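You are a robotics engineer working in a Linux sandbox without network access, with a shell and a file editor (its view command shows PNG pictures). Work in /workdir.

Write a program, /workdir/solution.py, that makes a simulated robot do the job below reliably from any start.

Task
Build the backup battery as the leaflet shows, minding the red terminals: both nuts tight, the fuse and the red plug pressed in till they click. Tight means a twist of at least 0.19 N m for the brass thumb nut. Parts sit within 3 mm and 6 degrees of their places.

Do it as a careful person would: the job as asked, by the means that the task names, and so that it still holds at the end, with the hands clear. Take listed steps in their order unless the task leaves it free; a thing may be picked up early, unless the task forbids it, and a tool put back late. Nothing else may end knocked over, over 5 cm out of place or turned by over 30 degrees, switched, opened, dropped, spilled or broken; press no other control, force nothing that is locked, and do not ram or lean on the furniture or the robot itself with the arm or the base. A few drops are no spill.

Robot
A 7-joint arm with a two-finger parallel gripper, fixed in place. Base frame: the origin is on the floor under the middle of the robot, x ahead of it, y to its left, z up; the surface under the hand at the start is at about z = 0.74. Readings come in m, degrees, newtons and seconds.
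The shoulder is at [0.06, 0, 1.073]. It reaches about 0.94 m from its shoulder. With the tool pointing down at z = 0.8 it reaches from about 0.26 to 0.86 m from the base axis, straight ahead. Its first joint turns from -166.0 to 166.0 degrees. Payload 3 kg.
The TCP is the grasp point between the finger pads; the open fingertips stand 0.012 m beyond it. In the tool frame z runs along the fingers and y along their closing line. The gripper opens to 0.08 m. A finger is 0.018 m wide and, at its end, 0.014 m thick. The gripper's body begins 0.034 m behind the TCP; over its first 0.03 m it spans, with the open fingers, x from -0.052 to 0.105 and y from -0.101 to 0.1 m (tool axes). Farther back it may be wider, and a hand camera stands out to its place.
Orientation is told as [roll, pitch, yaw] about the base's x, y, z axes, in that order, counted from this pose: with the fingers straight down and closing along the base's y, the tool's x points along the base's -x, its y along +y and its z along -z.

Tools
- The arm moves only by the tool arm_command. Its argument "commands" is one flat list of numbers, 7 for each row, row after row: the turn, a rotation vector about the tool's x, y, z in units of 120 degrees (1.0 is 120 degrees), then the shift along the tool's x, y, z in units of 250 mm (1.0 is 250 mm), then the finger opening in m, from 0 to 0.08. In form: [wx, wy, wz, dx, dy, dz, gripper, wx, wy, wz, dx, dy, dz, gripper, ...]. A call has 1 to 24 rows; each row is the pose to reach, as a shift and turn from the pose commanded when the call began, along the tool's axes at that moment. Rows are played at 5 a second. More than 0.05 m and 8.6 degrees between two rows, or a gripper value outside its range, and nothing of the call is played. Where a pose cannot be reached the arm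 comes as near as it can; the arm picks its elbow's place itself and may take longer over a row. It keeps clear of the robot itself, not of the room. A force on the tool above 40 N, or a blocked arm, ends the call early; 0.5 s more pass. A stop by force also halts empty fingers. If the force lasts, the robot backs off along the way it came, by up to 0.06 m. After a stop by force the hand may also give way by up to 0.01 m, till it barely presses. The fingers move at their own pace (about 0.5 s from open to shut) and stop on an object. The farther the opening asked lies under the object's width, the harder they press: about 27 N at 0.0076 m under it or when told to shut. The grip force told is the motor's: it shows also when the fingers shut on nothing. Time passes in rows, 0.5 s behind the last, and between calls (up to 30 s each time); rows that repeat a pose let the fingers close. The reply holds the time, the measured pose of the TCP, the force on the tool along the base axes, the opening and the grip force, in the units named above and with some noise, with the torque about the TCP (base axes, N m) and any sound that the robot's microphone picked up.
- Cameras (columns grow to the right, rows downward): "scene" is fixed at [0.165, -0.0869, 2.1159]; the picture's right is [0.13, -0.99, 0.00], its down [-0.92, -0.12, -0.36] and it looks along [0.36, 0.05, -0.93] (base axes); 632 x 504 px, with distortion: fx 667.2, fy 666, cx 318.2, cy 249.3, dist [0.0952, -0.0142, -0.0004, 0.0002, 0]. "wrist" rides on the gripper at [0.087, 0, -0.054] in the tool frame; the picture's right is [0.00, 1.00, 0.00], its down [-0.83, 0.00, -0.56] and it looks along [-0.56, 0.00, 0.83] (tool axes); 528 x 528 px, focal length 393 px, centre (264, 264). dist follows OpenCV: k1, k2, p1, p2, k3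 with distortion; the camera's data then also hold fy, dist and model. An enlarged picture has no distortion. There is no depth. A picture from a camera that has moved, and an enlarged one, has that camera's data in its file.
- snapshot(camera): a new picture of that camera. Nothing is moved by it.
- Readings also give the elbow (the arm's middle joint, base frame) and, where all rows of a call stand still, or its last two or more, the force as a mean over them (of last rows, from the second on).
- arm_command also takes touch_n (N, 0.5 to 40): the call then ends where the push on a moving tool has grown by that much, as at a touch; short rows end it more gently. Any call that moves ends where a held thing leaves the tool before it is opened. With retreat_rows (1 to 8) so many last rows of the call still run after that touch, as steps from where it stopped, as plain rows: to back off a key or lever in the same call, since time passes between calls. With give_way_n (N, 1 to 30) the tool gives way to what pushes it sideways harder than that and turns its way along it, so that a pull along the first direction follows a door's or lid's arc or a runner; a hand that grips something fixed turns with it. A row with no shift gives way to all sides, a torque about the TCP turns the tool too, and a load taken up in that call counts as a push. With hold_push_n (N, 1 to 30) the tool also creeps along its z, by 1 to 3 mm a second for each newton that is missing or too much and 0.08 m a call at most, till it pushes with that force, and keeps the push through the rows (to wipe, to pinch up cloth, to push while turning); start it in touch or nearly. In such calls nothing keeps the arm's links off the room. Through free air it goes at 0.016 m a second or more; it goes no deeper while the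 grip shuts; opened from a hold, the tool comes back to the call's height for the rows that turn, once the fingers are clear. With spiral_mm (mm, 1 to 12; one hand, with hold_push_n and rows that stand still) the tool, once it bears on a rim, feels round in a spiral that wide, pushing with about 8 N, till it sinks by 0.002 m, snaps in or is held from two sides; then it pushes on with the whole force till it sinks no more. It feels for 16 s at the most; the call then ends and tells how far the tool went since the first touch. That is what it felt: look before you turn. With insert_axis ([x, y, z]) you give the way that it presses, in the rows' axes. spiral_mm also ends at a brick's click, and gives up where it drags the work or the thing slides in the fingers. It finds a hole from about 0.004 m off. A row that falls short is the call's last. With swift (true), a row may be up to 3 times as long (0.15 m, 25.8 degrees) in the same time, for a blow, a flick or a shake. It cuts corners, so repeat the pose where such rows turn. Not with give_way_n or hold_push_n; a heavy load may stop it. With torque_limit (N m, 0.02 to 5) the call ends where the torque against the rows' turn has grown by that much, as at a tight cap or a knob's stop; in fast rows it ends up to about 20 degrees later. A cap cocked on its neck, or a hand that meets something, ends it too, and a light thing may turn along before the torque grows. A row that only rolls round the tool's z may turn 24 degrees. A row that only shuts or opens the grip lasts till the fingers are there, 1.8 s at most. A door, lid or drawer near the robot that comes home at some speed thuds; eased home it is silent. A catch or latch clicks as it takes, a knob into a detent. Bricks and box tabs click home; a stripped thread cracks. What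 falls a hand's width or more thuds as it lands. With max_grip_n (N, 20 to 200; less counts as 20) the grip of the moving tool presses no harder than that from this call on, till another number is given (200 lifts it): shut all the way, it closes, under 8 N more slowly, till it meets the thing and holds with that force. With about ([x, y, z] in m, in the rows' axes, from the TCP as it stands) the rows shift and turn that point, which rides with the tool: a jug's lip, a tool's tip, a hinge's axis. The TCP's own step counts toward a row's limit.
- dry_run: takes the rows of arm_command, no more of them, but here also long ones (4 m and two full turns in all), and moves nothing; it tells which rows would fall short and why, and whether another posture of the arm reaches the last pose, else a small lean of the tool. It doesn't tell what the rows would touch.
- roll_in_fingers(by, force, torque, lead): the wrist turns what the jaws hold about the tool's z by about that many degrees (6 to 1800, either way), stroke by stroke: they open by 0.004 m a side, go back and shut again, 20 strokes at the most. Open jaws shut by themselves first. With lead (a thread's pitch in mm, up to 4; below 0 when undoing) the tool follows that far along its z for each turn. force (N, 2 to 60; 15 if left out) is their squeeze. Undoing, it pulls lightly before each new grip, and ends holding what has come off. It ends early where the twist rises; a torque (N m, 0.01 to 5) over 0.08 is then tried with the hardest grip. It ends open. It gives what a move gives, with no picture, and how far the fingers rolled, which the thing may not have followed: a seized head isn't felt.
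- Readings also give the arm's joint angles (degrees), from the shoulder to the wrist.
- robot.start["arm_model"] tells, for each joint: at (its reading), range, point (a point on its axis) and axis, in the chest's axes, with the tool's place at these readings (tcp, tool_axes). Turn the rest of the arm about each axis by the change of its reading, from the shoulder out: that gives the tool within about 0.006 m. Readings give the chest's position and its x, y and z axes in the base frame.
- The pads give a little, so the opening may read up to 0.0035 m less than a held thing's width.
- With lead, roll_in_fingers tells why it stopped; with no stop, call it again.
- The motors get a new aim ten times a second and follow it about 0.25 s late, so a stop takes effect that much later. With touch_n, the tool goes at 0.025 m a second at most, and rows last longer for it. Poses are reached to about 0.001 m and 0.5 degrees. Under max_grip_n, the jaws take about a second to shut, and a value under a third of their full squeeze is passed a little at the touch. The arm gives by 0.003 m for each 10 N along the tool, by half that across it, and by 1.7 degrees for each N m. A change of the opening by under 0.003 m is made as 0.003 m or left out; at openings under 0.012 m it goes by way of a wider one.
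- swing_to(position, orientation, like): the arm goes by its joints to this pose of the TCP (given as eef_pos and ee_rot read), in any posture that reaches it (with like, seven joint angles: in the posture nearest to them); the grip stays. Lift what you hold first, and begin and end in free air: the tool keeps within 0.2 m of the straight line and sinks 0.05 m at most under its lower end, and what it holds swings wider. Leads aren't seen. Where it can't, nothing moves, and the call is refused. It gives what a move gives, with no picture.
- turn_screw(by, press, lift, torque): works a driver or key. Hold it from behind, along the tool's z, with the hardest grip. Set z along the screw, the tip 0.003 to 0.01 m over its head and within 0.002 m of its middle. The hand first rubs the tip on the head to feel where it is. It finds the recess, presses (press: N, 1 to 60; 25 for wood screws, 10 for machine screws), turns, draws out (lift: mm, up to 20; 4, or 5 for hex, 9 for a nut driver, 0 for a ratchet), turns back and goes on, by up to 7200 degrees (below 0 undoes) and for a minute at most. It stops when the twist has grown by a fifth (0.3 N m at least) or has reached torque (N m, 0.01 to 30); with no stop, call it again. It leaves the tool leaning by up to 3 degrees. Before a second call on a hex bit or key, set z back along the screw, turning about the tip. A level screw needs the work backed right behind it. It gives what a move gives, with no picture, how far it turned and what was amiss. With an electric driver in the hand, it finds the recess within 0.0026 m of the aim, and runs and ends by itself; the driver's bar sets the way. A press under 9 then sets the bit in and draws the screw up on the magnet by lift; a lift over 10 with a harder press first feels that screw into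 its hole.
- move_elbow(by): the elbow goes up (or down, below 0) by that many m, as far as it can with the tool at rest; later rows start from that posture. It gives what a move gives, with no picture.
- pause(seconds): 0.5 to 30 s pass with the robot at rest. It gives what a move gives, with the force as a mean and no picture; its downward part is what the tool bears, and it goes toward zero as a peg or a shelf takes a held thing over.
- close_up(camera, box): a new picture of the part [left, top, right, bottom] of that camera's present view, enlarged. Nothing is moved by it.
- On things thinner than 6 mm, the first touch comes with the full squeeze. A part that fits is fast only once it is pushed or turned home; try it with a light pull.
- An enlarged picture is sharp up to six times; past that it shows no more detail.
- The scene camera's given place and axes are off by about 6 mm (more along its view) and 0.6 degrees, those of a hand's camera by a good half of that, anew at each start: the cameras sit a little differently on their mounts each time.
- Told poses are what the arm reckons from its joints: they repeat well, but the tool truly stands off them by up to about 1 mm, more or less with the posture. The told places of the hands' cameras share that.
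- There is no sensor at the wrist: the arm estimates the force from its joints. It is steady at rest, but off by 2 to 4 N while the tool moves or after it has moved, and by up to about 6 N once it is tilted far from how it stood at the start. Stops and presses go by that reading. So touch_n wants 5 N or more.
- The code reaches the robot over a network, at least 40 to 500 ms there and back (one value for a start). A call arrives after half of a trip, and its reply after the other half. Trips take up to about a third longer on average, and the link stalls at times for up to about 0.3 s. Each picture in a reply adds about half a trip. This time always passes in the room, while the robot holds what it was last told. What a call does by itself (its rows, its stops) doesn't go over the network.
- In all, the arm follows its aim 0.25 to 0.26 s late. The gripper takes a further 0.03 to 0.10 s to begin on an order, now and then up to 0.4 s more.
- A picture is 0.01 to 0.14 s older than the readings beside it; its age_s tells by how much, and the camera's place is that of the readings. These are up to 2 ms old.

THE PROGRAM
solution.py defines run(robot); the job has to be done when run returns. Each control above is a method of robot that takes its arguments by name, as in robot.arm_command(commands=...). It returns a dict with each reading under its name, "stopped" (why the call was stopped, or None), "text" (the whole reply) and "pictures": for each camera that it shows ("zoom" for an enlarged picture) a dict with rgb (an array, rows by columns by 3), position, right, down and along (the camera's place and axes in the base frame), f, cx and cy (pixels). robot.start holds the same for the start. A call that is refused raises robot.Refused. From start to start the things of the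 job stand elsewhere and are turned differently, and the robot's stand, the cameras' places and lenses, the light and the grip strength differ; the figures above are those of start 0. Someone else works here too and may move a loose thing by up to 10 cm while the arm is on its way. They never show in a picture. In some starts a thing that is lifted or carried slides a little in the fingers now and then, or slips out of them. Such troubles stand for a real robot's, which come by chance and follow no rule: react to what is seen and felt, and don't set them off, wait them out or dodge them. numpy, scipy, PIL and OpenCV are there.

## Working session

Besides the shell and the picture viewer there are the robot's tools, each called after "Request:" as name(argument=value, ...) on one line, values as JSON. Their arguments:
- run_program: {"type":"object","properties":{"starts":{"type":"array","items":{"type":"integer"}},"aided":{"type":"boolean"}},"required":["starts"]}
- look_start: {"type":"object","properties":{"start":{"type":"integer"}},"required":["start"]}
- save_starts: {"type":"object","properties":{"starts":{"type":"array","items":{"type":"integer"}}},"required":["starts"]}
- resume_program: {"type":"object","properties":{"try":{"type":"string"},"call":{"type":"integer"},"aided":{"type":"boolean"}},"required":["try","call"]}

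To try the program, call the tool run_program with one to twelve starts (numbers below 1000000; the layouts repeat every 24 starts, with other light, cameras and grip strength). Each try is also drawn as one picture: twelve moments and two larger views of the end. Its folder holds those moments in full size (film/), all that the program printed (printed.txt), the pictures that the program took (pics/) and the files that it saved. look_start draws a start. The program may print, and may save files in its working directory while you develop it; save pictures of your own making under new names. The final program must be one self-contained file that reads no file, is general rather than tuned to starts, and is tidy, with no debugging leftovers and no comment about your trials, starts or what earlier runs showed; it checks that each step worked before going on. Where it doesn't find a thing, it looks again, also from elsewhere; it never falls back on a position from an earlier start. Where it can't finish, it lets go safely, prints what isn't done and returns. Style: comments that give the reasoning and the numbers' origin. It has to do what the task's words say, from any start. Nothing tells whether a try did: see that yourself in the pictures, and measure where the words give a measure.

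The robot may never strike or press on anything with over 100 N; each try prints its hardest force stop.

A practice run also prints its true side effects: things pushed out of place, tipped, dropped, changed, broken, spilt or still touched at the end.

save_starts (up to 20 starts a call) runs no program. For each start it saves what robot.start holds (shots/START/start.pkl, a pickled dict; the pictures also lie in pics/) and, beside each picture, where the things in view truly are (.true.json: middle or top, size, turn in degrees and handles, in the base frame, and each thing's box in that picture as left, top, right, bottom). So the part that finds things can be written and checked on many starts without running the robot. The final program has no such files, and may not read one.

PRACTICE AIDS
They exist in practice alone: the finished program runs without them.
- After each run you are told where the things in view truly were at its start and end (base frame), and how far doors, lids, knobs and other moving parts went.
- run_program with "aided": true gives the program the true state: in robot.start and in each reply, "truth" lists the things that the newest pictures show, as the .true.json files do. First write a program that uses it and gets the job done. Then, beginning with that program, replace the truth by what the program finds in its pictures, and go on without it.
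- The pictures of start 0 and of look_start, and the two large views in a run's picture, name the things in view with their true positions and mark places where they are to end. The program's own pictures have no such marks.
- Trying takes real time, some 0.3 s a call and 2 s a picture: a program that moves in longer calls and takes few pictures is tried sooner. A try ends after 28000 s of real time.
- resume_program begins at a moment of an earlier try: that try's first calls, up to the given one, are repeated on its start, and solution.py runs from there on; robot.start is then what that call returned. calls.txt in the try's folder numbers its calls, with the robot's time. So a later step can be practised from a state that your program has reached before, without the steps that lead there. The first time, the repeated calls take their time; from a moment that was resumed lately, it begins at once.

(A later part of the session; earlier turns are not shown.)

```bash
cd /workdir && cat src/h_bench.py
```

```text
# ---------------------------------------------------------------- what stands where

class Bench:
    """The things on the table, kept up to date from the hand camera, and the ways between them."""

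    def __init__(self, arm):
        self.arm, self.optics, self.rng = arm, Optics(), np.random.default_rng(0)
        self.things = []  # all but the held one
        self.built = []  # those of them that make up the battery so far, the frame first
        self.held = self.in_hand = None
        self.width = 0.0  # of the held part between the pads
        self.load_edges = 1.0  # the share of its edges that were last found
        self.trusted = []  # things that seemed gone since the last grip, but were found in their places
        self.mishaps = []  # the tool poses that were aimed at when something went amiss
        pictures = arm.robot.start["pictures"]
        self.lens = View(pictures["wrist"], self.optics)
        self.camera = inv(arm.T) @ self.lens.told
        # The fixed camera is aimed at the work, so it tells in which direction to look.
        eye, along = (np.array(pictures["scene"][key], float) for key in ("position", "along"))
        self.ahead = pose(rz(heading(eye + along * (TABLE - eye[2]) / along[2])))
        self.places = apply(self.ahead, np.stack(np.meshgrid(
            np.arange(0.15, 1.1, 0.007), np.arange(-0.7, 0.7, 0.007), [TABLE], indexing="ij"), -1)[:, :, 0])
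        self.margin = None  # how far inside the table's edge the places lie

    def named(self, name):
        return [thing for thing in self.things if thing.name == name]

    def loose(self, *names):
        return [thing for thing in self.things if thing.name in names and thing not in self.built]

    def obstacles(self, *ignored):
        return [TABLE_TOP] + [thing for thing in self.things if thing not in ignored]

    def place_of(self, point):
        """The index of the place under the point."""
        distances = np.linalg.norm(self.places - point, axis=2)
        return np.unravel_index(distances.argmin(), distances.shape)

    def distance_to(self, thing):
        """From each of the places to the thing's footprint."""
        sides = ConvexHull(thing.corners[:, :2]).equations
        return (self.places[..., :2] @ sides[:, :2].T + sides[:, 2]).max(-1)

    def load(self):
        return self.held.at(self.arm.T @ self.in_hand)

    def carried(self):
        return hand(self.arm.opening) + ([self.held.at(self.in_hand)] if self.held else [])

    def arm_room(self, postures):
        """For each posture, the least gap that the wrist and the forearm leave."""
        _, points, axes = self.arm.kin.forward(postures)
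        y, gaps = axes[:, 5], []
        for link, z in ((WRIST, axes[:, 6]), (FOREARM, axes[:, 4])):
            poses = pose(np.stack([np.cross(y, z), y, z], -1), points[:, 5])
            gaps.append(clearance(poses, [Thing("arm", link, np.eye(4))], self.obstacles()))
        return np.minimum(*gaps)

    # ---- getting about

    def loft(self, T, q, floor):
        """The way up from T till nothing hangs lower than floor over the table: straight up as far as
        the arm reaches, then drawn in toward the robot. Returns two poses and the last one's posture."""
        rise = max(0, TABLE + floor - min(apply(T, thing.corners)[:, 2].min() for thing in self.carried()))
        straight = pose(p=np.linspace(rise, 0, 12)[:, None] * UP) @ T
        drawn = pose(p=rise * UP - np.arange(0, 0.3, 0.02)[:, None] * unit(T[:3, 3] * (1, 1, 0))) @ T
        first = straight[self.arm.kin.solve(straight, q)[1].argmax()]
        postures, reached = self.arm.kin.solve(drawn, q, relax=0.2)
        return first, drawn[reached.argmax()], postures[reached.argmax()]

    def clear_between(self, *poses):
        poses = np.array(poses)
        return clearance(poses[:-1], self.carried(), self.obstacles(), np.diff(poses[:, :3, 3], axis=0)).min() > 0

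    def travel(self, T, q):
        """Up, across by the joints, and down to T: as low as leaves 25 mm of room all the way."""
        arm = self.arm
        distance, angle = gap(arm.T, T)
        if distance < 0.06 and angle < 15 and np.abs(arm.q - q).max() < 40 and self.clear_between(arm.T, T):
            return self.go(T)
        for floor, detour in ((0.13, 0), (0.19, 0), (0.25, 0), (0.25, 0.1), (0.3, 0.15)):
            (a0, a1, qa), (b0, b1, qb) = self.loft(arm.T, arm.q, floor), self.loft(T, q, floor)
            stops = [(b1, qb)]
            if detour:
                half = arm.kin.forward((qa + qb) / 2)[0][0]
                half[:3, 3] = unit(half[:3, 3] * (1, 1, 0)) * (0.62 - detour) + UP * max(a1[2, 3], b1[2, 3])
                postures, reached = arm.kin.solve(half, (qa + qb) / 2)
                stops = [(half, postures[0])] * int(reached[0]) + stops
            corners = [qa] + [posture for _, posture in stops]
            way = np.concatenate([np.linspace(*leg, 30) for leg in itertools.pairwise(corners)])
            gaps = clearance(arm.kin.forward(way)[0], self.carried(), self.obstacles()), self.arm_room(way)
            if np.min(gaps) < 25 * MM or not self.clear_between(b1, b0, T):
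                continue
            if gap(arm.T, a1)[0] > 5 * MM:
                self.go(a0, a1)
            swung = all(arm.swing(*stop) for stop in stops)
            self.check_hold()
            if swung:
                return self.go(b0, T)
        raise Setback("no free way")

    def go(self, *goals):
        done = self.arm.move(*goals)
        self.check_hold()
        if not done:
            raise Setback(f"stopped on the way: {self.arm.state['stopped']}")
        if np.greater(gap(self.arm.T, goals[-1]), (0.01, 5)).any():
            raise Setback("the arm fell short")

    def check_hold(self):
        """Fingers that have closed up have lost their part. It is looked for once it lies still."""
        if self.held and self.arm.opening < max(0.5 * MM, 0.3 * self.width):
            part = self.release()
            part.T = shift(z=-part.lift) @ part.T
            self.arm.set_jaws(0.06)
            self.recover(part)
            raise Setback(f"the {part.name} slipped out of the fingers")

    def hold(self, part, in_hand, width):
        self.things.remove(part)
        self.held, self.in_hand, self.width, self.load_edges = part, in_hand, width, 1.0
        self.trusted, part.views, part.fumbles = [], [], 0

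    def release(self):
        """Count the held part among the things on the table again."""
        part, part.T = self.held, self.arm.T @ self.in_hand
        self.things.append(part)
        self.held, self.arm.tip = None, np.zeros(3)
        return part

    # ---- taking pictures

    def look(self, *details, wide=True):
        """A picture from where the hand is, and enlarged ones round each of the sets of points."""
        T, robot, side = self.arm.T, self.arm.robot, self.lens.size[0]
        cover = fingers(T, self.arm.opening) + ([self.load()] if self.held else [])
        pictures = [robot.snapshot(camera="wrist")["pictures"]["wrist"]] if wide else []
        for points in details:
            uv = self.lens.pixels(apply(inv(T @ self.camera @ self.optics.mount), points)).clip(0, side)
            size = np.clip(np.ptp(uv, axis=0).max() * 1.1 + 30, side / 5, side)
            corner = np.clip((uv.min(0) + uv.max(0) - size) / 2, 0, side - size)
            if size < 0.8 * side or not pictures:
                box = np.r_[corner, corner + size].clip(0, side).tolist()
                pictures.append(robot.close_up(camera="wrist", box=box)["pictures"]["zoom"])
        return [View(picture, self.optics, cover) for picture in pictures]

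    def in_sight(self, things, tools, load):
        """For each tool pose, the share of the things' surface that is in the picture and not behind the load."""
        cameras = tools @ self.camera
        points = np.vstack([apply(thing.T, thing.shape.patches[0][::6]) for thing in things])
        rays = points - cameras[:, None, :3, 3]
        seen = self.lens.inside(self.lens.pixels(rays @ cameras[:, :3, :3]))
        i, j = np.nonzero(seen)
        seen[i, j] = load.shape.cast(apply(inv(load.T), cameras[i, :3, 3]), rays[i, j] @ load.T[:3, :3])[0] > 1
        return seen.mean(1)

    def vantage(self, point, distance, views=(), lowest=0.0):
        """Go where the camera has the point in plain sight, from another side than the views had; if need be
        farther off. Where there is no such place within 0.7 m, the hand stays where it is."""
        R = np.array([rz(yaw) @ ry(lean) @ DOWN for yaw in range(0, 360, 20) for lean in (-12, 4, 20)] * 2)
        sight = self.camera[:3, :3] @ unit((0, -0.15, 1))  # above the picture's middle, clear of the fingers
        ranges = np.repeat((distance, distance + 0.07), len(R) // 2)
        eyes = point - R @ sight * ranges[:, None]
        poses = pose(R, eyes - R @ self.camera[:3, 3])
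        q, usable = self.arm.kin.postures(poses)
        usable &= np.minimum(clearance(poses, self.carried(), self.obstacles()), self.arm_room(q)) > 28 * MM
        usable &= poses[:, 2, 3] > TABLE + lowest
        if not usable.any():
            return distance < 0.6 and self.vantage(point, distance + 0.14, views, lowest)
        others = [thing for thing in self.things if np.linalg.norm(thing.middle - point) > 15 * MM]
        cost = np.abs(q - self.arm.q).max(1) / 200 + 10 * ranges + 1000 * ~usable
        for k in np.nonzero(usable)[0]:
            cost[k] += 4 * hidden(point + 12 * MM * DIRECTIONS[:100:8], eyes[k], others).mean()
            cost[k] -= min([angle_between(eyes[k] - point, view.eye - point) for view in views] + [50]) / 25
        self.travel(poses[cost.argmin()], q[cost.argmin()])

    def sweep(self, aside=0):
        """Pictures of the whole working area, on two arcs well above the leaflet's top (1 m)."""
        views = []
        for radius, height, lean, order in ((0.5, 1.17, 14, 1), (0.68, 1.14, 8, -1)):
            for azimuth in range(-40, 41, 20)[::order]:
                T = self.ahead @ pose(rz(azimuth + aside)) @ pose(ry(lean) @ DOWN, (radius, 0, height))
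                q, reached = self.arm.kin.postures(T)
                if reached[0]:
                    self.travel(T, q[0])
                    views += self.look()
        return views

    def circle(self, point, count, distance=0.36):
        """Pictures of the point's surroundings from so many sides."""
        views = []
        for _ in range(count):
            self.vantage(point, distance, views, lowest=0.2)
            views += self.look()
        return views

    def scour(self):
        """Pictures of the whole table from new places, and of what the battery hides from those."""
        views = self.sweep(self.rng.uniform(-10, 10)) + self.circle(self.built[0].middle, 4, 0.4)
        self.place_leaflet(views)  # a falling part may have pushed it
        return views

    # ---- finding things

    def paint(self, views, *ignored):
        for view in views:
            view.paint(thing for thing in self.things if thing not in ignored)

    def locate(self, thing, views, lead, rests, guesses=(), spreads=(3, 2, 1.2)):
        """Give the thing the best pose near the lead. Returns how well the colours (-1 to 1) and the
        edges (0 to 1) bear that out. The views have to be painted without it."""
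        def fit(T):
            trial = thing.at(T)
            edges = settle(trial, views, [other for other in self.things if other is not thing], rests, spreads)
            score, area = (a[0] for a in agreement(thing.shape, trial.T[None], views))
            area = max(area, thing.shape.aspect)  # a sliver of the right colour proves little
            body, solid = apply(trial.T, thing.shape.solids[0].corners), self.built + self.named("leaflet")
            if thing.name in FACES and any(other.depth_of(body) > 3 * MM for other in solid):
                score /= 3  # a part's body can't lie that deep in the battery, or in the leaflet that pictures it
            return edges * score, score / area, edges, trial.T

        poses = list(guesses)
        for T in search(thing.shape, views, lead, self.rng, rests):
            if len(poses) < 4 and all(np.greater(gap(nearest_twin(thing.name, T, other), other), (0.02, 40)).any()
                                      for other in poses):
                poses.append(T)
        fits = [fit(T) for T in poses]
        if thing.name == "nut":  # its colours tell little of which way up it is
            fits.append(fit(max(fits, key=lambda result: result[0])[3] @ OVERTURNED))
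        _, colours, edges, thing.T = max(fits, key=lambda result: result[0])
        if orient(thing, views):
            _, colours, edges, thing.T = fit(thing.T)
        return colours, edges

    def seek(self, thing, views, rests):
        """Look for the thing anywhere on the table or on the battery. The views have to be painted."""
        ceiling = (0.4 * self.margin).clip(0, 0.06)  # higher up, the room would show past the table's edge
        if self.built:
            ceiling[self.distance_to(self.built[0]) < 0.01] = 0.2
        if thing.name == "frame" and self.built:  # nobody moves it by more than 10 cm
            ceiling[self.distance_to(self.built[0]) > 0.1] = 0
        heights = np.arange(0.007, ceiling.max(), 0.014)
        grid, finds = self.places[:, :, None] + heights[:, None] * UP, []
        best = list(leads(thing.shape, views, grid, heights < ceiling[..., None]))
        for lead in best[:6] + best[:2] * 4:  # the search goes by chance, so the best leads get more tries
            thing.views = nearest_views(views, lead, 4)
            colours, edges = self.locate(thing, thing.views, lead, rests)
            if colours > 0.2 and edges > 0.25:
                finds.append((colours * edges, thing.T, thing.views))
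                if colours > 0.45 and edges > 0.38:
                    break
        if finds:
            _, thing.T, thing.views = max(finds, key=lambda find: find[0])
            for view in views:
                view.add(thing)
        return bool(finds)

    def gather(self, views, *names):
        for name in names:
            thing = Thing(name, SHAPES[name], np.eye(4))
            if self.seek(thing, views, RESTS[name]):
                self.things.append(thing)

    def place_leaflet(self, views):
        leaflets = self.named("leaflet")
        self.things = (find_leaflet(views) or leaflets) + [thing for thing in self.things if thing not in leaflets]

    def survey(self):
        """Find everything. Large things come first, so that their pixels can't pass for small ones."""
        views = []
        for aside in (0, 10, -10):
            views += self.sweep(aside)
            self.optics.white = white_of(views)
            self.things = find_leaflet(views)
            self.paint(views)
            self.margin = table_margin(views, self.places)
            self.gather(views, "frame")
            self.built = self.named("frame")
            if self.built and self.named("leaflet"):
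                break
        if not self.built:
            raise Setback("the frame is nowhere to be seen")
        views += self.circle(self.built[0].middle, 5, 0.3)
        self.calibrate(self.built, views)
        self.place_leaflet(views)
        self.paint(views)
        self.gather(views, *["cell"] * 4)
        self.calibrate([thing for thing in self.things if thing.T[2, 2] > 0.99], views)
        # The dividers hide each other and their rack, so all four are looked for as one.
        pieces = [Thing("divider", SHAPES["divider"], T) for T in RACK_SLOTS]
        pieces.append(Thing("rack", SHAPES["rack"], np.eye(4)))
        whole = Thing("rack", joined(pieces, np.eye(4)), np.eye(4))
        if self.seek(whole, views, STANDING):
            for piece in pieces:
                piece.T, piece.views = whole.T @ piece.T, list(whole.views)
            self.things += pieces
        self.take_stock(views)

    def take_stock(self, views):
        """Look in the painted views for whatever isn't accounted for."""
        for name, count in STOCK.items():
            self.gather(views, *[name] * (count - len(self.named(name))))

    def reconsider(self, doubtful):
        """Look anew, from near by and all over the table, for these things and for any that are missing."""
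        views = [view for thing in doubtful for view in self.circle(thing.middle, 3)] + self.scour()
        self.things = [thing for thing in self.things if thing not in doubtful]
        self.paint(views)
        self.things += [thing for thing in doubtful if self.seek(thing, views, RESTS[thing.name])]
        self.take_stock(views)

    def calibrate(self, things, views):
        """Fit the camera's mount: only with the right one do the things stand still from all sides."""
        for thing in things:
            thing.T = rested(thing, STANDING)[0]
        adjust(things, views, self.things, (4, 2.5, 1.5, 1, 0.7), ON_TABLE, calibrate=True)
        self.paint(views)
        for thing in things:
            orient(thing, views)

    # ---- keeping up to date

    def shows(self, thing, views):
        """How well the painted views' colours bear the thing out (-1 to 1), and the share of it that they see."""
        score, area = (a[0] for a in agreement(thing.shape, thing.T[None], views, rivals=0))
        return score / (area + 1e-9), area / thing.shape.aspect

    def outlined(self, thing, views):
        """Whether the thing's edges are where they should be; they show even where glare washes its colour out."""
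        others = [other for other in self.things if other is not thing]
        return adjust([thing.at(thing.T)], views, others, (1.5, 1), (1, 1, 1, 1, 1, 1)) > 0.35

    def recover(self, thing):
        """Find a thing that isn't where it was: look round its old place, then everywhere."""
        group = self.built if thing in self.built else [thing]
        if thing.name == "rack":  # the dividers that stand in it go with it
            group += [part for part in self.loose("divider") if gap(part.T, thing.T)[0] < 0.045 and part.T[2, 2] > 0.95]
        whole = thing
        if len(group) > 1 or thing in self.built:
            whole = Thing(group[0].name, joined(group, group[0].T), group[0].T)
        for everywhere in (False, True):
            views = self.scour() if everywhere else self.circle(whole.middle, 3)
            known, self.things = self.things, [other for other in self.things if other not in group]
            self.paint(views)
            found, self.things = self.seek(whole, views, RESTS[whole.name]), known
            if found:
                return move_together(group, whole.T)
        if thing not in self.built:
            self.things.remove(thing)
        raise Setback(f"a {whole.name} is nowhere to be seen")

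    def shift_battery(self, T):
        move_together(self.built, T)

    @contextmanager
    def supposing(self, way):
        """For planning: the battery as if it had been slid along the way."""
        T = self.built[0].T
        self.shift_battery(shift(*way) @ T)
        try:
            yield
        finally:
            self.shift_battery(T)

    def check_around(self, view, *ignored):
        """Someone may have moved things: whatever the view should show and doesn't is looked for."""
        self.paint([view])
        for thing in self.things:
            if thing.name != "leaflet" and thing not in self.built[1:] + self.trusted + list(ignored):
                (colours, seen), old = self.shows(thing, [view]), thing.middle
                if seen > 0.4 and colours < 0 and not self.outlined(thing, [view]):
                    self.trusted.append(thing)
                    self.recover(thing)
                    raise Setback(f"a {thing.name} lies {np.linalg.norm(thing.middle - old):.3f} m from where it was")

    def review(self, point):
        """After a bump: see whether all round the point stands where it is thought to."""
        self.trusted, views = [], self.circle(point, 3)
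        if np.linalg.norm(point - self.built[0].middle) < 0.25 and self.sight_battery(views) < 0.3:
            self.recover(self.built[0])
        for view in views:
            self.check_around(view)

    def inspect(self, part):
        """Fit a loose part closely from where the hand hovers."""
        views, old = self.look(part.corners), part.T
        self.check_around(views[0], part)
        self.paint(views + part.views, part)
        edges = settle(part, views, self.things, RESTS[part.name], (4, 2, 1))
        if edges < 0.5 and self.shows(part, views)[0] < 0.15:
            part.T = old
            self.recover(part)
            raise Setback(f"the {part.name} isn't where it was")
        part.views = views + (part.views[:3] if gap(old, part.T)[0] < 4 * MM else [])
        edges = self.locate(part, part.views, part.middle, RESTS[part.name], [part.T], (2, 1.2, 0.7))[1]
        if edges < 0.33 and part not in self.trusted:
            self.trusted.append(part)
            self.recover(part)
            raise Setback(f"the {part.name} can't be made out from there")
        part.T = nearest_twin(part.name, part.T, old)

    def sight_load(self, views):
        """Fit the held part in the fingers. The pads square it up, but it may slide and swivel on them:
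        unless it shows as well as before and in the same place, it is sought from other poses too."""
        T, load = self.arm.T, views[0].cover[2]

        def fit(start, *coarse):
            trial = load.at(start)
            if coarse:
                adjust([trial], views, self.things, coarse, (1.5, 8, 2, 5, 0.8, 5), T[:3, :3])
            return adjust([trial], views, self.things, (1.5, 0.8, 0.5), (1, 2, 1.5, 1.5, 0.6, 1.5), T[:3, :3]), trial.T

        for view in views:
            view.cover.remove(load)
        self.paint(views)
        edges, found = fit(load.T)
        fits = [fit(found @ OVERTURNED, 3, 2)] if load.name == "nut" else []
        if edges < 0.93 * self.load_edges or gap(found, load.T)[0] > 1.5 * MM:
            fits += [fit(shift(z=-drop * MM) @ load.T) for drop in range(3, 19, 3)] + [fit(load.T, 3, 2)]
            fits += [fit(start, 3, 2) for start in search_held(load, views, T, self.rng)[:3]]
        rivals = [rival for rival in fits if rival[0] > 1.06 * edges]
        edges, found = max(rivals, key=lambda rival: rival[0], default=(edges, found))
        self.load_edges, load.T = edges, found if edges > 0.3 else load.T
        self.in_hand = inv(T) @ load.T
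        self.arm.tip = self.in_hand[:3, 3]
        for view in views:
            view.cover.append(load)

    def sight_holder(self, views):
        """Fit the holder, which only its slots tell end from end. Returns the share of its edges that were found."""
        holder = self.named("holder")[0]
        others = [thing for thing in self.things if thing is not holder]
        ways = [holder.at(rested(holder, STANDING)[0] @ pose(rz(spin))) for spin in (0, 180)]
        edges = [adjust([way], views, others, (3, 1.5, 0.8, 0.5), (0.1, 0.1, 3, 3, 3, 0.5)) for way in ways]
        turned = edges[1] > 1.1 * edges[0]
        holder.T = ways[turned].T
        if turned:
            raise Setback("the holder stands the other way round")
        return edges[0]

    def sight_battery(self, views, closely=()):
        """Fit all that is built as one piece, then the parts with these numbers by themselves. The slack
        in height and tilt takes up the arm's own error in this posture, so that the fit is true as seen
        from the hand. Only where the edges don't bear out a small shift is a larger one tried."""
        frame, flat = self.built[0], rested(self.built[0], STANDING)[0]
        fits = []
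        for spreads, slack in (((1.5, 0.8, 0.5), (0.1, 0.1, 0.4, 1, 1, 0.6)), ((5, 3, 1.5, 0.8, 0.5), ON_TABLE)):
            self.shift_battery(flat)
            fits.append((adjust(self.built, views, self.things, spreads, slack), frame.T))
            if fits[0][0] > 0.42:
                break
        edges, T = fits[-1] if fits[-1][0] > max(1.2 * fits[0][0], 0.35) else fits[0]
        self.shift_battery(T if edges > 0.2 else flat)
        for k in set(closely) - {0}:
            adjust([self.built[k]], views, self.things, (1, 0.6, 0.4), (0.3, 0.3, 0.7, 0.6, 0.6, 0.3))
        return edges

    def sight_stud(self, views, seat):
        """The lid hides the frame and has play on it: so a stud is fitted by itself, and the battery put to suit.
        That holds across the line of sight; along it, a shift can't be told from one in height."""
        before = self.built[0].T @ seat.T
        stud = Thing("stud", STUD, before)
        axes = rz(heading(stud.middle - views[0].eye))
        if adjust([stud], views, self.built[1:], (2.5, 1.5, 0.8, 0.5), (0.01, 0.01, 0.01, 0.4, 2, 1), axes) > 0.3:
            self.shift_battery(shift(*(stud.T - before)[:2, 3]) @ self.built[0].T)
```

```bash
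cd /workdir && cat runs/064_start273/printed.txt; cat exp/v273.py; cat exp/ed.py; cat src/c2_parts.py
```

```text
the left divider: it doesn't sit right
the left divider: the divider lies otherwise than it seemed
the left divider: it won't go in
the left divider: it won't go in
the left divider: it won't go in
the left divider: it won't go in
the left divider: it won't go in
the left divider: it won't go in
the left divider: the grip on the divider failed
the middle divider: the divider lies otherwise than it seemed
the middle divider: the divider lies otherwise than it seemed
the middle divider: a holder lies 0.367 m from where it was
the middle divider: the fingers met something on the way to the divider
the middle divider: the fingers met something on the way to the divider
the middle divider: the fingers met something on the way to the divider
the right divider: the divider seems to have been moved
the right divider: a link lies 0.007 m from where it was
the right divider: the fingers met something on the way to the divider
the right divider: the fingers met something on the way to the divider
the right divider: the divider lies otherwise than it seemed
the right divider: the hand has no room
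the right divider: the fingers met something on the way to the divider
the right divider: the fingers met something on the way to the divider
the right divider: the fingers met something on the way to the divider
the right divider: the divider lies otherwise than it seemed
the right divider: the divider lies otherwise than it seemed
the right divider: the hand has no room
the right divider: the hand has no room
the right divider: the hand has no room
the right divider: the fingers met something on the way to the divider
the right divider: the fingers met something on the way to the divider
the right divider: the divider lies otherwise than it seemed
the right divider: the hand has no room
the right divider: a holder lies 0.434 m from where it was
Given up: the right divider isn't in its place.
Not done: the right divider, the rear link, the left front link, the right front link, the lid, the left nut, the right nut, the fuse, the plug.
exec(open('/workdir/exp/load.py').read());exec(open('/workdir/exp/runpics.py').read());exec(open('/workdir/exp/dev.py').read())
run='064_start273';D=f'/workdir/runs/{run}/pics/'
start=dict(pictures=dict(wrist=getpic(D+'000_wrist.png'),scene=getpic(D+'000_scene.png')))
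o=Optics();lens=View(start['pictures']['wrist'],o)
cam=pose(np.array([[0,1,0],[-.829,0,-.559],[-.559,0,.829]]).T,(0.087,0,-0.054))
names=sorted([os.path.basename(f)[:-4] for f in glob.glob(D+'*.png') if 'scene' not in f],key=lambda n:int(n.split('_')[0]))
def V(n,op=.08): return runview(run,n,o,cam,op)[0]
sv=[V(n) for n in names[1:16]];print(names[1:16])
o.white=white_of(sv[:10])
frame=Thing('frame',SHAPES['frame'],pose(rz(13),(.477,.271,TABLE)))
cells=[Thing('cell',SHAPES['cell'],pose(rz(a),(x,y,TABLE))) for x,y,a in((.5,.566,-177),(.763,.396,138),(.759,.263,9),(.451,.462,47))]
for v in sv: v.paint([])
print(adjust([frame]+cells,sv,[frame]+cells,(4,2.5,1.5,1,.7),ON_TABLE,calibrate=True),six(o.mount))
built=[frame]+[Thing('cell',SHAPES['cell'],frame.T@s.T) for s in SEATS[1:5]]
pickle.dump((o.mount,o.white,frame.T),open('/workdir/tmp/v273.pkl','wb'))
seat=SEATS[5];ims=[]
for pair in(('260_wrist','261_zoom'),('264_wrist','265_zoom'),('269_wrist','270_zoom')):
    views=[V(n,.021) for n in pair]
    for v in views: v.paint(built)
    e=adjust(built,views,built,(1.5,.8,.5),(.1,.1,.4,1,1,.6))
    for k in seat.on: adjust([built[k]],views,built,(1,.6,.4),(.3,.3,.7,.6,.6,.3))
    for dz in(0,3,6):
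        part=Thing('divider',SHAPES['divider'],shift(z=dz*MM)@seat_pose(seat,built));things=built+[part]
        e1=adjust([part],views,things,(2,1),(2,2,2,1.5,1.5,2));e2=adjust([part],views,things,(1,.5),(1,)*6)
        for v in views: v.paint(built)
        score,area=(a[0] for a in agreement(part.shape,part.T[None],views,rivals=0))
        print(pair[1],'bat %.2f'%e,'from',dz,'edges %.2f %.2f'%(e1,e2),'shows %.2f %.2f'%(score/area,area/part.shape.aspect),six(inv(seat_pose(seat,built))@part.T))
        if dz==0: ims.append(draw_belief(views[1],part,things,1))
cv2.imwrite('/workdir/tmp/m.png',np.hstack(ims)[...,::-1])
def sub(f,a,b,n=1):
    f=f if '/' in f else [g for g in __import__('glob').glob('/workdir/src/'+f+'_*.py')][0]
    s=open(f).read();assert s.count(a)>=1,(f,a);assert n==0 or s.count(a)==1,('many',f,a);open(f,'w').write(s.replace(a,b))

# ---------------------------------------------------------------- the parts
# Sizes in mm, measured on enlarged pictures from several sides. Each part has its origin at the
# middle of its foot and stands as in the finished battery: x runs along the frame, to the right
# as the leaflet shows it, and y to the back, away from the label.

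PITCH = 30.6  # from cell to cell: 27 of cell and a gap of 3.6 for the divider
STUD_X = 68.8
POST_Y = 18
FLOOR, RIB_TOP, PILLAR_TOP, STUD_TOP = 8.5, 23, 128.8, 163
DISC_TOP, POST_TOP = 91, 101  # on a cell
LID_TOP, FUSE_SEAT, PLUG_SEAT, SOCKET_X = 16, 28, 30, 36  # on the lid
BLADE, PIN = 10.2, 12  # what the fuse and the plug sink in by
SLOT_X = 24  # on the holder
LEAD = 1  # of the studs' thread
SIDES = (-1, 1)

SHAPES = {
    "frame": Shape(
        [block("grey", 0, 0, 189.6, 99.6, 0, FLOOR), block("label", 0, -32.4, 80.5, 0.1, 12.6, 36.3)]
        + [block("grey", s * STUD_X, 0, 17.6, 64.6, FLOOR, PILLAR_TOP) for s in SIDES]
        + [peg("steel", s * STUD_X, 0, 5.8, PILLAR_TOP, STUD_TOP, top=1) for s in SIDES]
        + [block("grey", 0, s * 30.45, 120, 3.7, FLOOR, 42.5) for s in SIDES]
        + [block("grey", k * PITCH, 0, 2.2, 57.2, FLOOR, RIB_TOP) for k in (-1, 0, 1)]),
    "cell": Shape(
        [block("blue", 0, 0, 27, 56, 0, 84), block("white", 0, 0, 27, 56, 84, 88, top=1),
         peg("red", 0, POST_Y, 17, 88, DISC_TOP), peg("black", 0, -POST_Y, 17, 88, DISC_TOP)]
        + [peg("steel", 0, s * POST_Y, 6, DISC_TOP, POST_TOP, top=1) for s in SIDES]),
    "divider": Shape([block("green", 0, 0, 2.5, 55, 0, 73.4), block("green", 0, 0, 2.5, 16, 73.4, 100)]),
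    "link": Shape(
        [block("orange", 0, 0, 14, 14, 3.9, 26, top=1.5), block("copper", 0, 0, 44.6, 14, 0, 3.9)],
        [hole(s * PITCH / 2, 0, 8, z, facing) for s in SIDES for z, facing in ((3.9, 1), (0, -1))]),
    "lid": Shape(
        [block("black", 0, 0, 171.8, 69.9, 0, LID_TOP), block("silver", 0, 0, 12, 48, LID_TOP, 42, top=2),
         block("silver", -SOCKET_X, 0, 14, 36, LID_TOP, FUSE_SEAT), peg("steel", SOCKET_X, 0, 22, LID_TOP, PLUG_SEAT)]
        + [peg(colour, s * 50, 26, 12, LID_TOP, 21.6) for s, colour in zip(SIDES, ("red", "black"))]
        + [peg(colour, s * 1.5 * PITCH, POST_Y, 16, -24, 0) for s, colour in zip(SIDES, ("red", "black"))],
        [hole(s * STUD_X, 0, 7.7, LID_TOP) for s in SIDES]
        + [slot(-SOCKET_X, 0, 4.2, 23.3, FUSE_SEAT), hole(SOCKET_X, 0, 14, PLUG_SEAT)]),
    "nut": Shape([peg("brass", 0, 0, 25, 4, 17), peg("brass", 0, 0, 17.5, 0, 4)],
                 [hole(0, 0, 6.7, 17), hole(0, 0, 6.7, 0, -1)]),
    "fuse": Shape([block("yellow", 0, 0, 9, 29, BLADE, 32.1, top=1),
                   block("steel", 0, 0, 2.7, 22, 0, BLADE, foot=0.9)]),
    "plug": Shape([block("red", 0, 0, 7, 30, 15.8, 37.6, foot=1.4, top=1.4), peg("red", 0, 0, 20, PIN, 15.8),
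                   peg("red", 0, 0, 11.8, 0, PIN, foot=1.15)]),
    # The wooden aids: a holder for fuse and plug, the dividers' rack, a rail and a stand.
    "holder": Shape([block("wood", 0, 0, 90, 44, 0, 16)],
                    [slot(-SLOT_X, 0, 6.1, 25, 16), slot(SLOT_X, 0, 13.7, 13.7, 16)]),
    "rack": Shape([block("wood", 0, 0, 120, 72, 0, 6)]
                  + [block("wood", 40 * k + 5 * s, 0, 6, 72, 6, 30) for k in (-1, 0, 1) for s in SIDES]),
    "rail": Shape([block("wood", 0, 0, 120, 60, 0, 6)] + [block("wood", 0, 7 * s, 120, 6, 6, 14) for s in SIDES]),
    "stand": Shape([block("wood", 0, 0, 170, 80, 0, 6)] + [block("wood", 79 * s, 0, 6, 80, 6, 31.6) for s in SIDES]),
}

AIDS = dict(holder=16, rack=30, rail=14, stand=6)  # with the height of their tops, 30 mm from the middle
STUD = Shape([peg("steel", 0, 0, 5.8, -LID_TOP, STUD_TOP - PILLAR_TOP - LID_TOP, top=1)])  # from the lid's top
STOCK = dict(cell=4, lid=1, divider=3, fuse=1, plug=1, link=3, stand=1, rail=1, holder=1, rack=1, nut=2)
RACK_SLOTS = [shift(40 * MM * k, 0, 6 * MM) for k in (-1, 0, 1)]

# The ways that things may lie: the frame and the aids are never upset; a part lies on one of
# the large faces of its hull, or stands.
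STANDING = np.eye(3)[None]
RESTS = dict.fromkeys(("frame", *AIDS), STANDING)
RESTS.update({name: np.concatenate([STANDING, shape.rests]) for name, shape in SHAPES.items() if name not in RESTS})
RESTS["nut"] = np.array([np.eye(3), rx(180), rx(90)])

# The turns that leave a part looking and fitting the same.
TWINS = {name: [pose(rz(a)) for a in range(0, 360, step)] for name, step in dict(
    cell=360, lid=360, divider=180, link=180, fuse=180, plug=180, nut=45).items()}
OVERTURNED = pose(rx(180), (0, 0, 21 * MM))  # a nut the other way up, with its knurl in the same place


def nearest_twin(name, T, other):
    if name == "nut":  # round, for all that matters
        return pose(tipping(other[:3, 2], T[:3, 2]) @ other[:3, :3], T[:3, 3])
    return min((T @ twin for twin in TWINS.get(name, [np.eye(4)])), key=lambda twin: gap(twin, other)[1])
```

```bash
cd /workdir && ls runs/064_start273/pics | grep png | sed 's/.png//' | sort -n | awk -F_ '$1>=255 && $1<=330' | tr '\n' ' '; echo; cat exp/load.py exp/runpics.py; sed -n 1,60p src/i_plan.py
```

```text
260_wrist 261_zoom 264_wrist 265_zoom 269_wrist 270_zoom 273_wrist 276_wrist 279_wrist 284_wrist 285_zoom 288_wrist 289_zoom 292_zoom 300_zoom 304_wrist 310_wrist 311_zoom 316_wrist 317_zoom 327_wrist 330_wrist 
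import glob,pickle,sys,os,time
sys.path.insert(0,'/workdir')
from mont import mont
def source(): return ''.join(open(f).read() for f in sorted(glob.glob('/workdir/src/*.py')))
for _f in sorted(glob.glob('/workdir/src/*.py')): exec(compile(open(_f).read(),_f,'exec'))
np.set_printoptions(precision=3,suppress=True,linewidth=160)
import json
from PIL import Image
def getpic(path):
    p=json.load(open(path.replace('.png','.json')));p['rgb']=np.array(Image.open(path).convert('RGB'));return p
def run_state(run,cp):
    c=pickle.load(open(f'/workdir/runs/{run}/cp_{cp}.pkl','rb'))
    o=Optics();o.mount,o.white=c['mount'],c['white']
    things=[Thing(n,SHAPES.get(n) or Shape([block("table",0,29,s[0]/MM,60,0,305)]),T) for n,T,s,v in c['things']]
    st=c['start'];T0=pose(Rotation.from_euler("xyz",st["ee_rot"],degrees=True).as_matrix()@DOWN,st["eef_pos"])
    cam=inv(T0)@View(st['pictures']['wrist'],o).told
    return c,o,things,cam
def runview(run,name,o,cam,opening):
    v=View(getpic(f'/workdir/runs/{run}/pics/{name}.png'),o);T=v.told@inv(cam);v.cover=fingers(T,opening);return v,T
def six(D): return f'{D[:3,3]*1e3}mm {np.degrees(rotvec_of(D[:3,:3]))}deg'
class FakeRobot:
    Refused=RuntimeError
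    def __init__(s,start): s.start=start
def offline_job(run,cp):
    c,o,things,cam=run_state(run,cp)
    job=Job(FakeRobot(c['start']));b=job.bench;b.optics.mount,b.optics.white,b.margin=o.mount,o.white,c['margin']
    b.things=things;b.built=[things[k] for k in c['built']]
    return job
def callpics(run):
    """call number -> picture name"""
    calls=[l.split() for l in open(f'/workdir/runs/{run}/calls.txt')]
    shots=[int(c[0]) for c in calls if c and c[-1] in('snapshot','close_up')]
    fs=sorted(glob.glob(f'/workdir/runs/{run}/pics/*.png'),key=lambda f:int(os.path.basename(f).split('_')[0]))
    fs=[os.path.basename(f)[:-4] for f in fs if 'scene' not in f]
    return dict(zip(shots[::-1],fs[::-1]))


# ---------------------------------------------------------------- the leaflet's steps

class Seat:
    """Where a part belongs: its pose in the frame's axes (mm), and the earlier parts that it fits to
    (0 is the frame, 1 the first cell put in, and so on). At the height gate over the seat it first meets
    them; at the height stop it comes to rest, if it has to be screwed or pressed from there. aside is
    how far it keeps off a pillar till it is past that pillar's top."""

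    def __init__(self, label, name, place, on, gate, stop=0, spin=0, aside=0):
        self.label, self.name, self.on, self.T = label, name, on, pose(rz(spin), np.array(place) * MM)
        self.gate, self.stop, self.aside = gate * MM, stop * MM, aside * MM

    def turned(self, spin):
        seat = copy.copy(self)
        seat.T = self.T @ pose(rz(spin))
        return seat


CELL_GATE, DIVIDER_GATE = 42.5 - FLOOR, FLOOR + 88 - RIB_TOP
LINK_Z, LID_Z, LINK_GATE = FLOOR + DISC_TOP, PILLAR_TOP + LID_TOP, POST_TOP - DISC_TOP
SEATS = [
    Seat("the frame", "frame", (0, 0, 0), (), 0),
    # Cells 1 and 3 have their red terminals at the back, then cells 2 and 4 have them in front.
    Seat("cell 1", "cell", (-1.5 * PITCH, 0, FLOOR), (0,), CELL_GATE, aside=2.5),
    Seat("cell 3", "cell", (0.5 * PITCH, 0, FLOOR), (0,), CELL_GATE),
    Seat("cell 2", "cell", (-0.5 * PITCH, 0, FLOOR), (0,), CELL_GATE, spin=180),
    Seat("cell 4", "cell", (1.5 * PITCH, 0, FLOOR), (0,), CELL_GATE, spin=180, aside=1.8),
    Seat("the left divider", "divider", (-PITCH, 0, RIB_TOP), (1, 3), DIVIDER_GATE),
    Seat("the middle divider", "divider", (0, 0, RIB_TOP), (3, 2), DIVIDER_GATE),
    Seat("the right divider", "divider", (PITCH, 0, RIB_TOP), (2, 4), DIVIDER_GATE),
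    Seat("the rear link", "link", (0, POST_Y, LINK_Z), (3, 2), LINK_GATE),
    Seat("the left front link", "link", (-PITCH, -POST_Y, LINK_Z), (1, 3), LINK_GATE),
    Seat("the right front link", "link", (PITCH, -POST_Y, LINK_Z), (2, 4), LINK_GATE),
    Seat("the lid", "lid", (0, 0, PILLAR_TOP), (0,), STUD_TOP - PILLAR_TOP),
    Seat("the left nut", "nut", (-STUD_X, 0, LID_Z), (0,), STUD_TOP - LID_Z, stop=6),
    Seat("the right nut", "nut", (STUD_X, 0, LID_Z), (0,), STUD_TOP - LID_Z, stop=6),
    Seat("the fuse", "fuse", (-SOCKET_X, 0, PILLAR_TOP + FUSE_SEAT - BLADE), (11,), BLADE, stop=6.5),
    Seat("the plug", "plug", (SOCKET_X, 0, PILLAR_TOP + PLUG_SEAT - PIN), (11,), PIN, stop=1.5),
]


def seat_pose(seat, built):
    """The seat as the parts that it fits to now stand."""
    poses = [built[k].T @ inv(SEATS[k].T) @ seat.T for k in seat.on]
    T = between(poses[0], poses[-1], 0.5)
    return pose(tipping(T[:3, 2], UP) @ T[:3, :3], T[:3, 3])


# ---------------------------------------------------------------- choosing grips

HOVER = 0.09  # from this far over a grip the hand camera has the part in the middle of its picture
PUT_DOWN = {  # the ways that a part stays put on the bare table
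    "cell": [np.eye(3), ry(90), ry(-90), rx(90), rx(-90)], "link": [np.eye(3), rx(90), rx(-90), rx(180)],
    "nut": [np.eye(3), rx(90), rx(-90), rx(180)], "lid": [rx(28), rx(90), rx(-90), rx(115), rx(-115)],
    "divider": [ry(90), ry(-90)], "fuse": [ry(90), ry(-90), rx(90), rx(-90)],
    "plug": [ry(108), ry(-108), rx(90), rx(-90)]}

ROOM_ON_HOLDER = Shape([block("table", 0, 0, 70, 44, 0, 20)])
```

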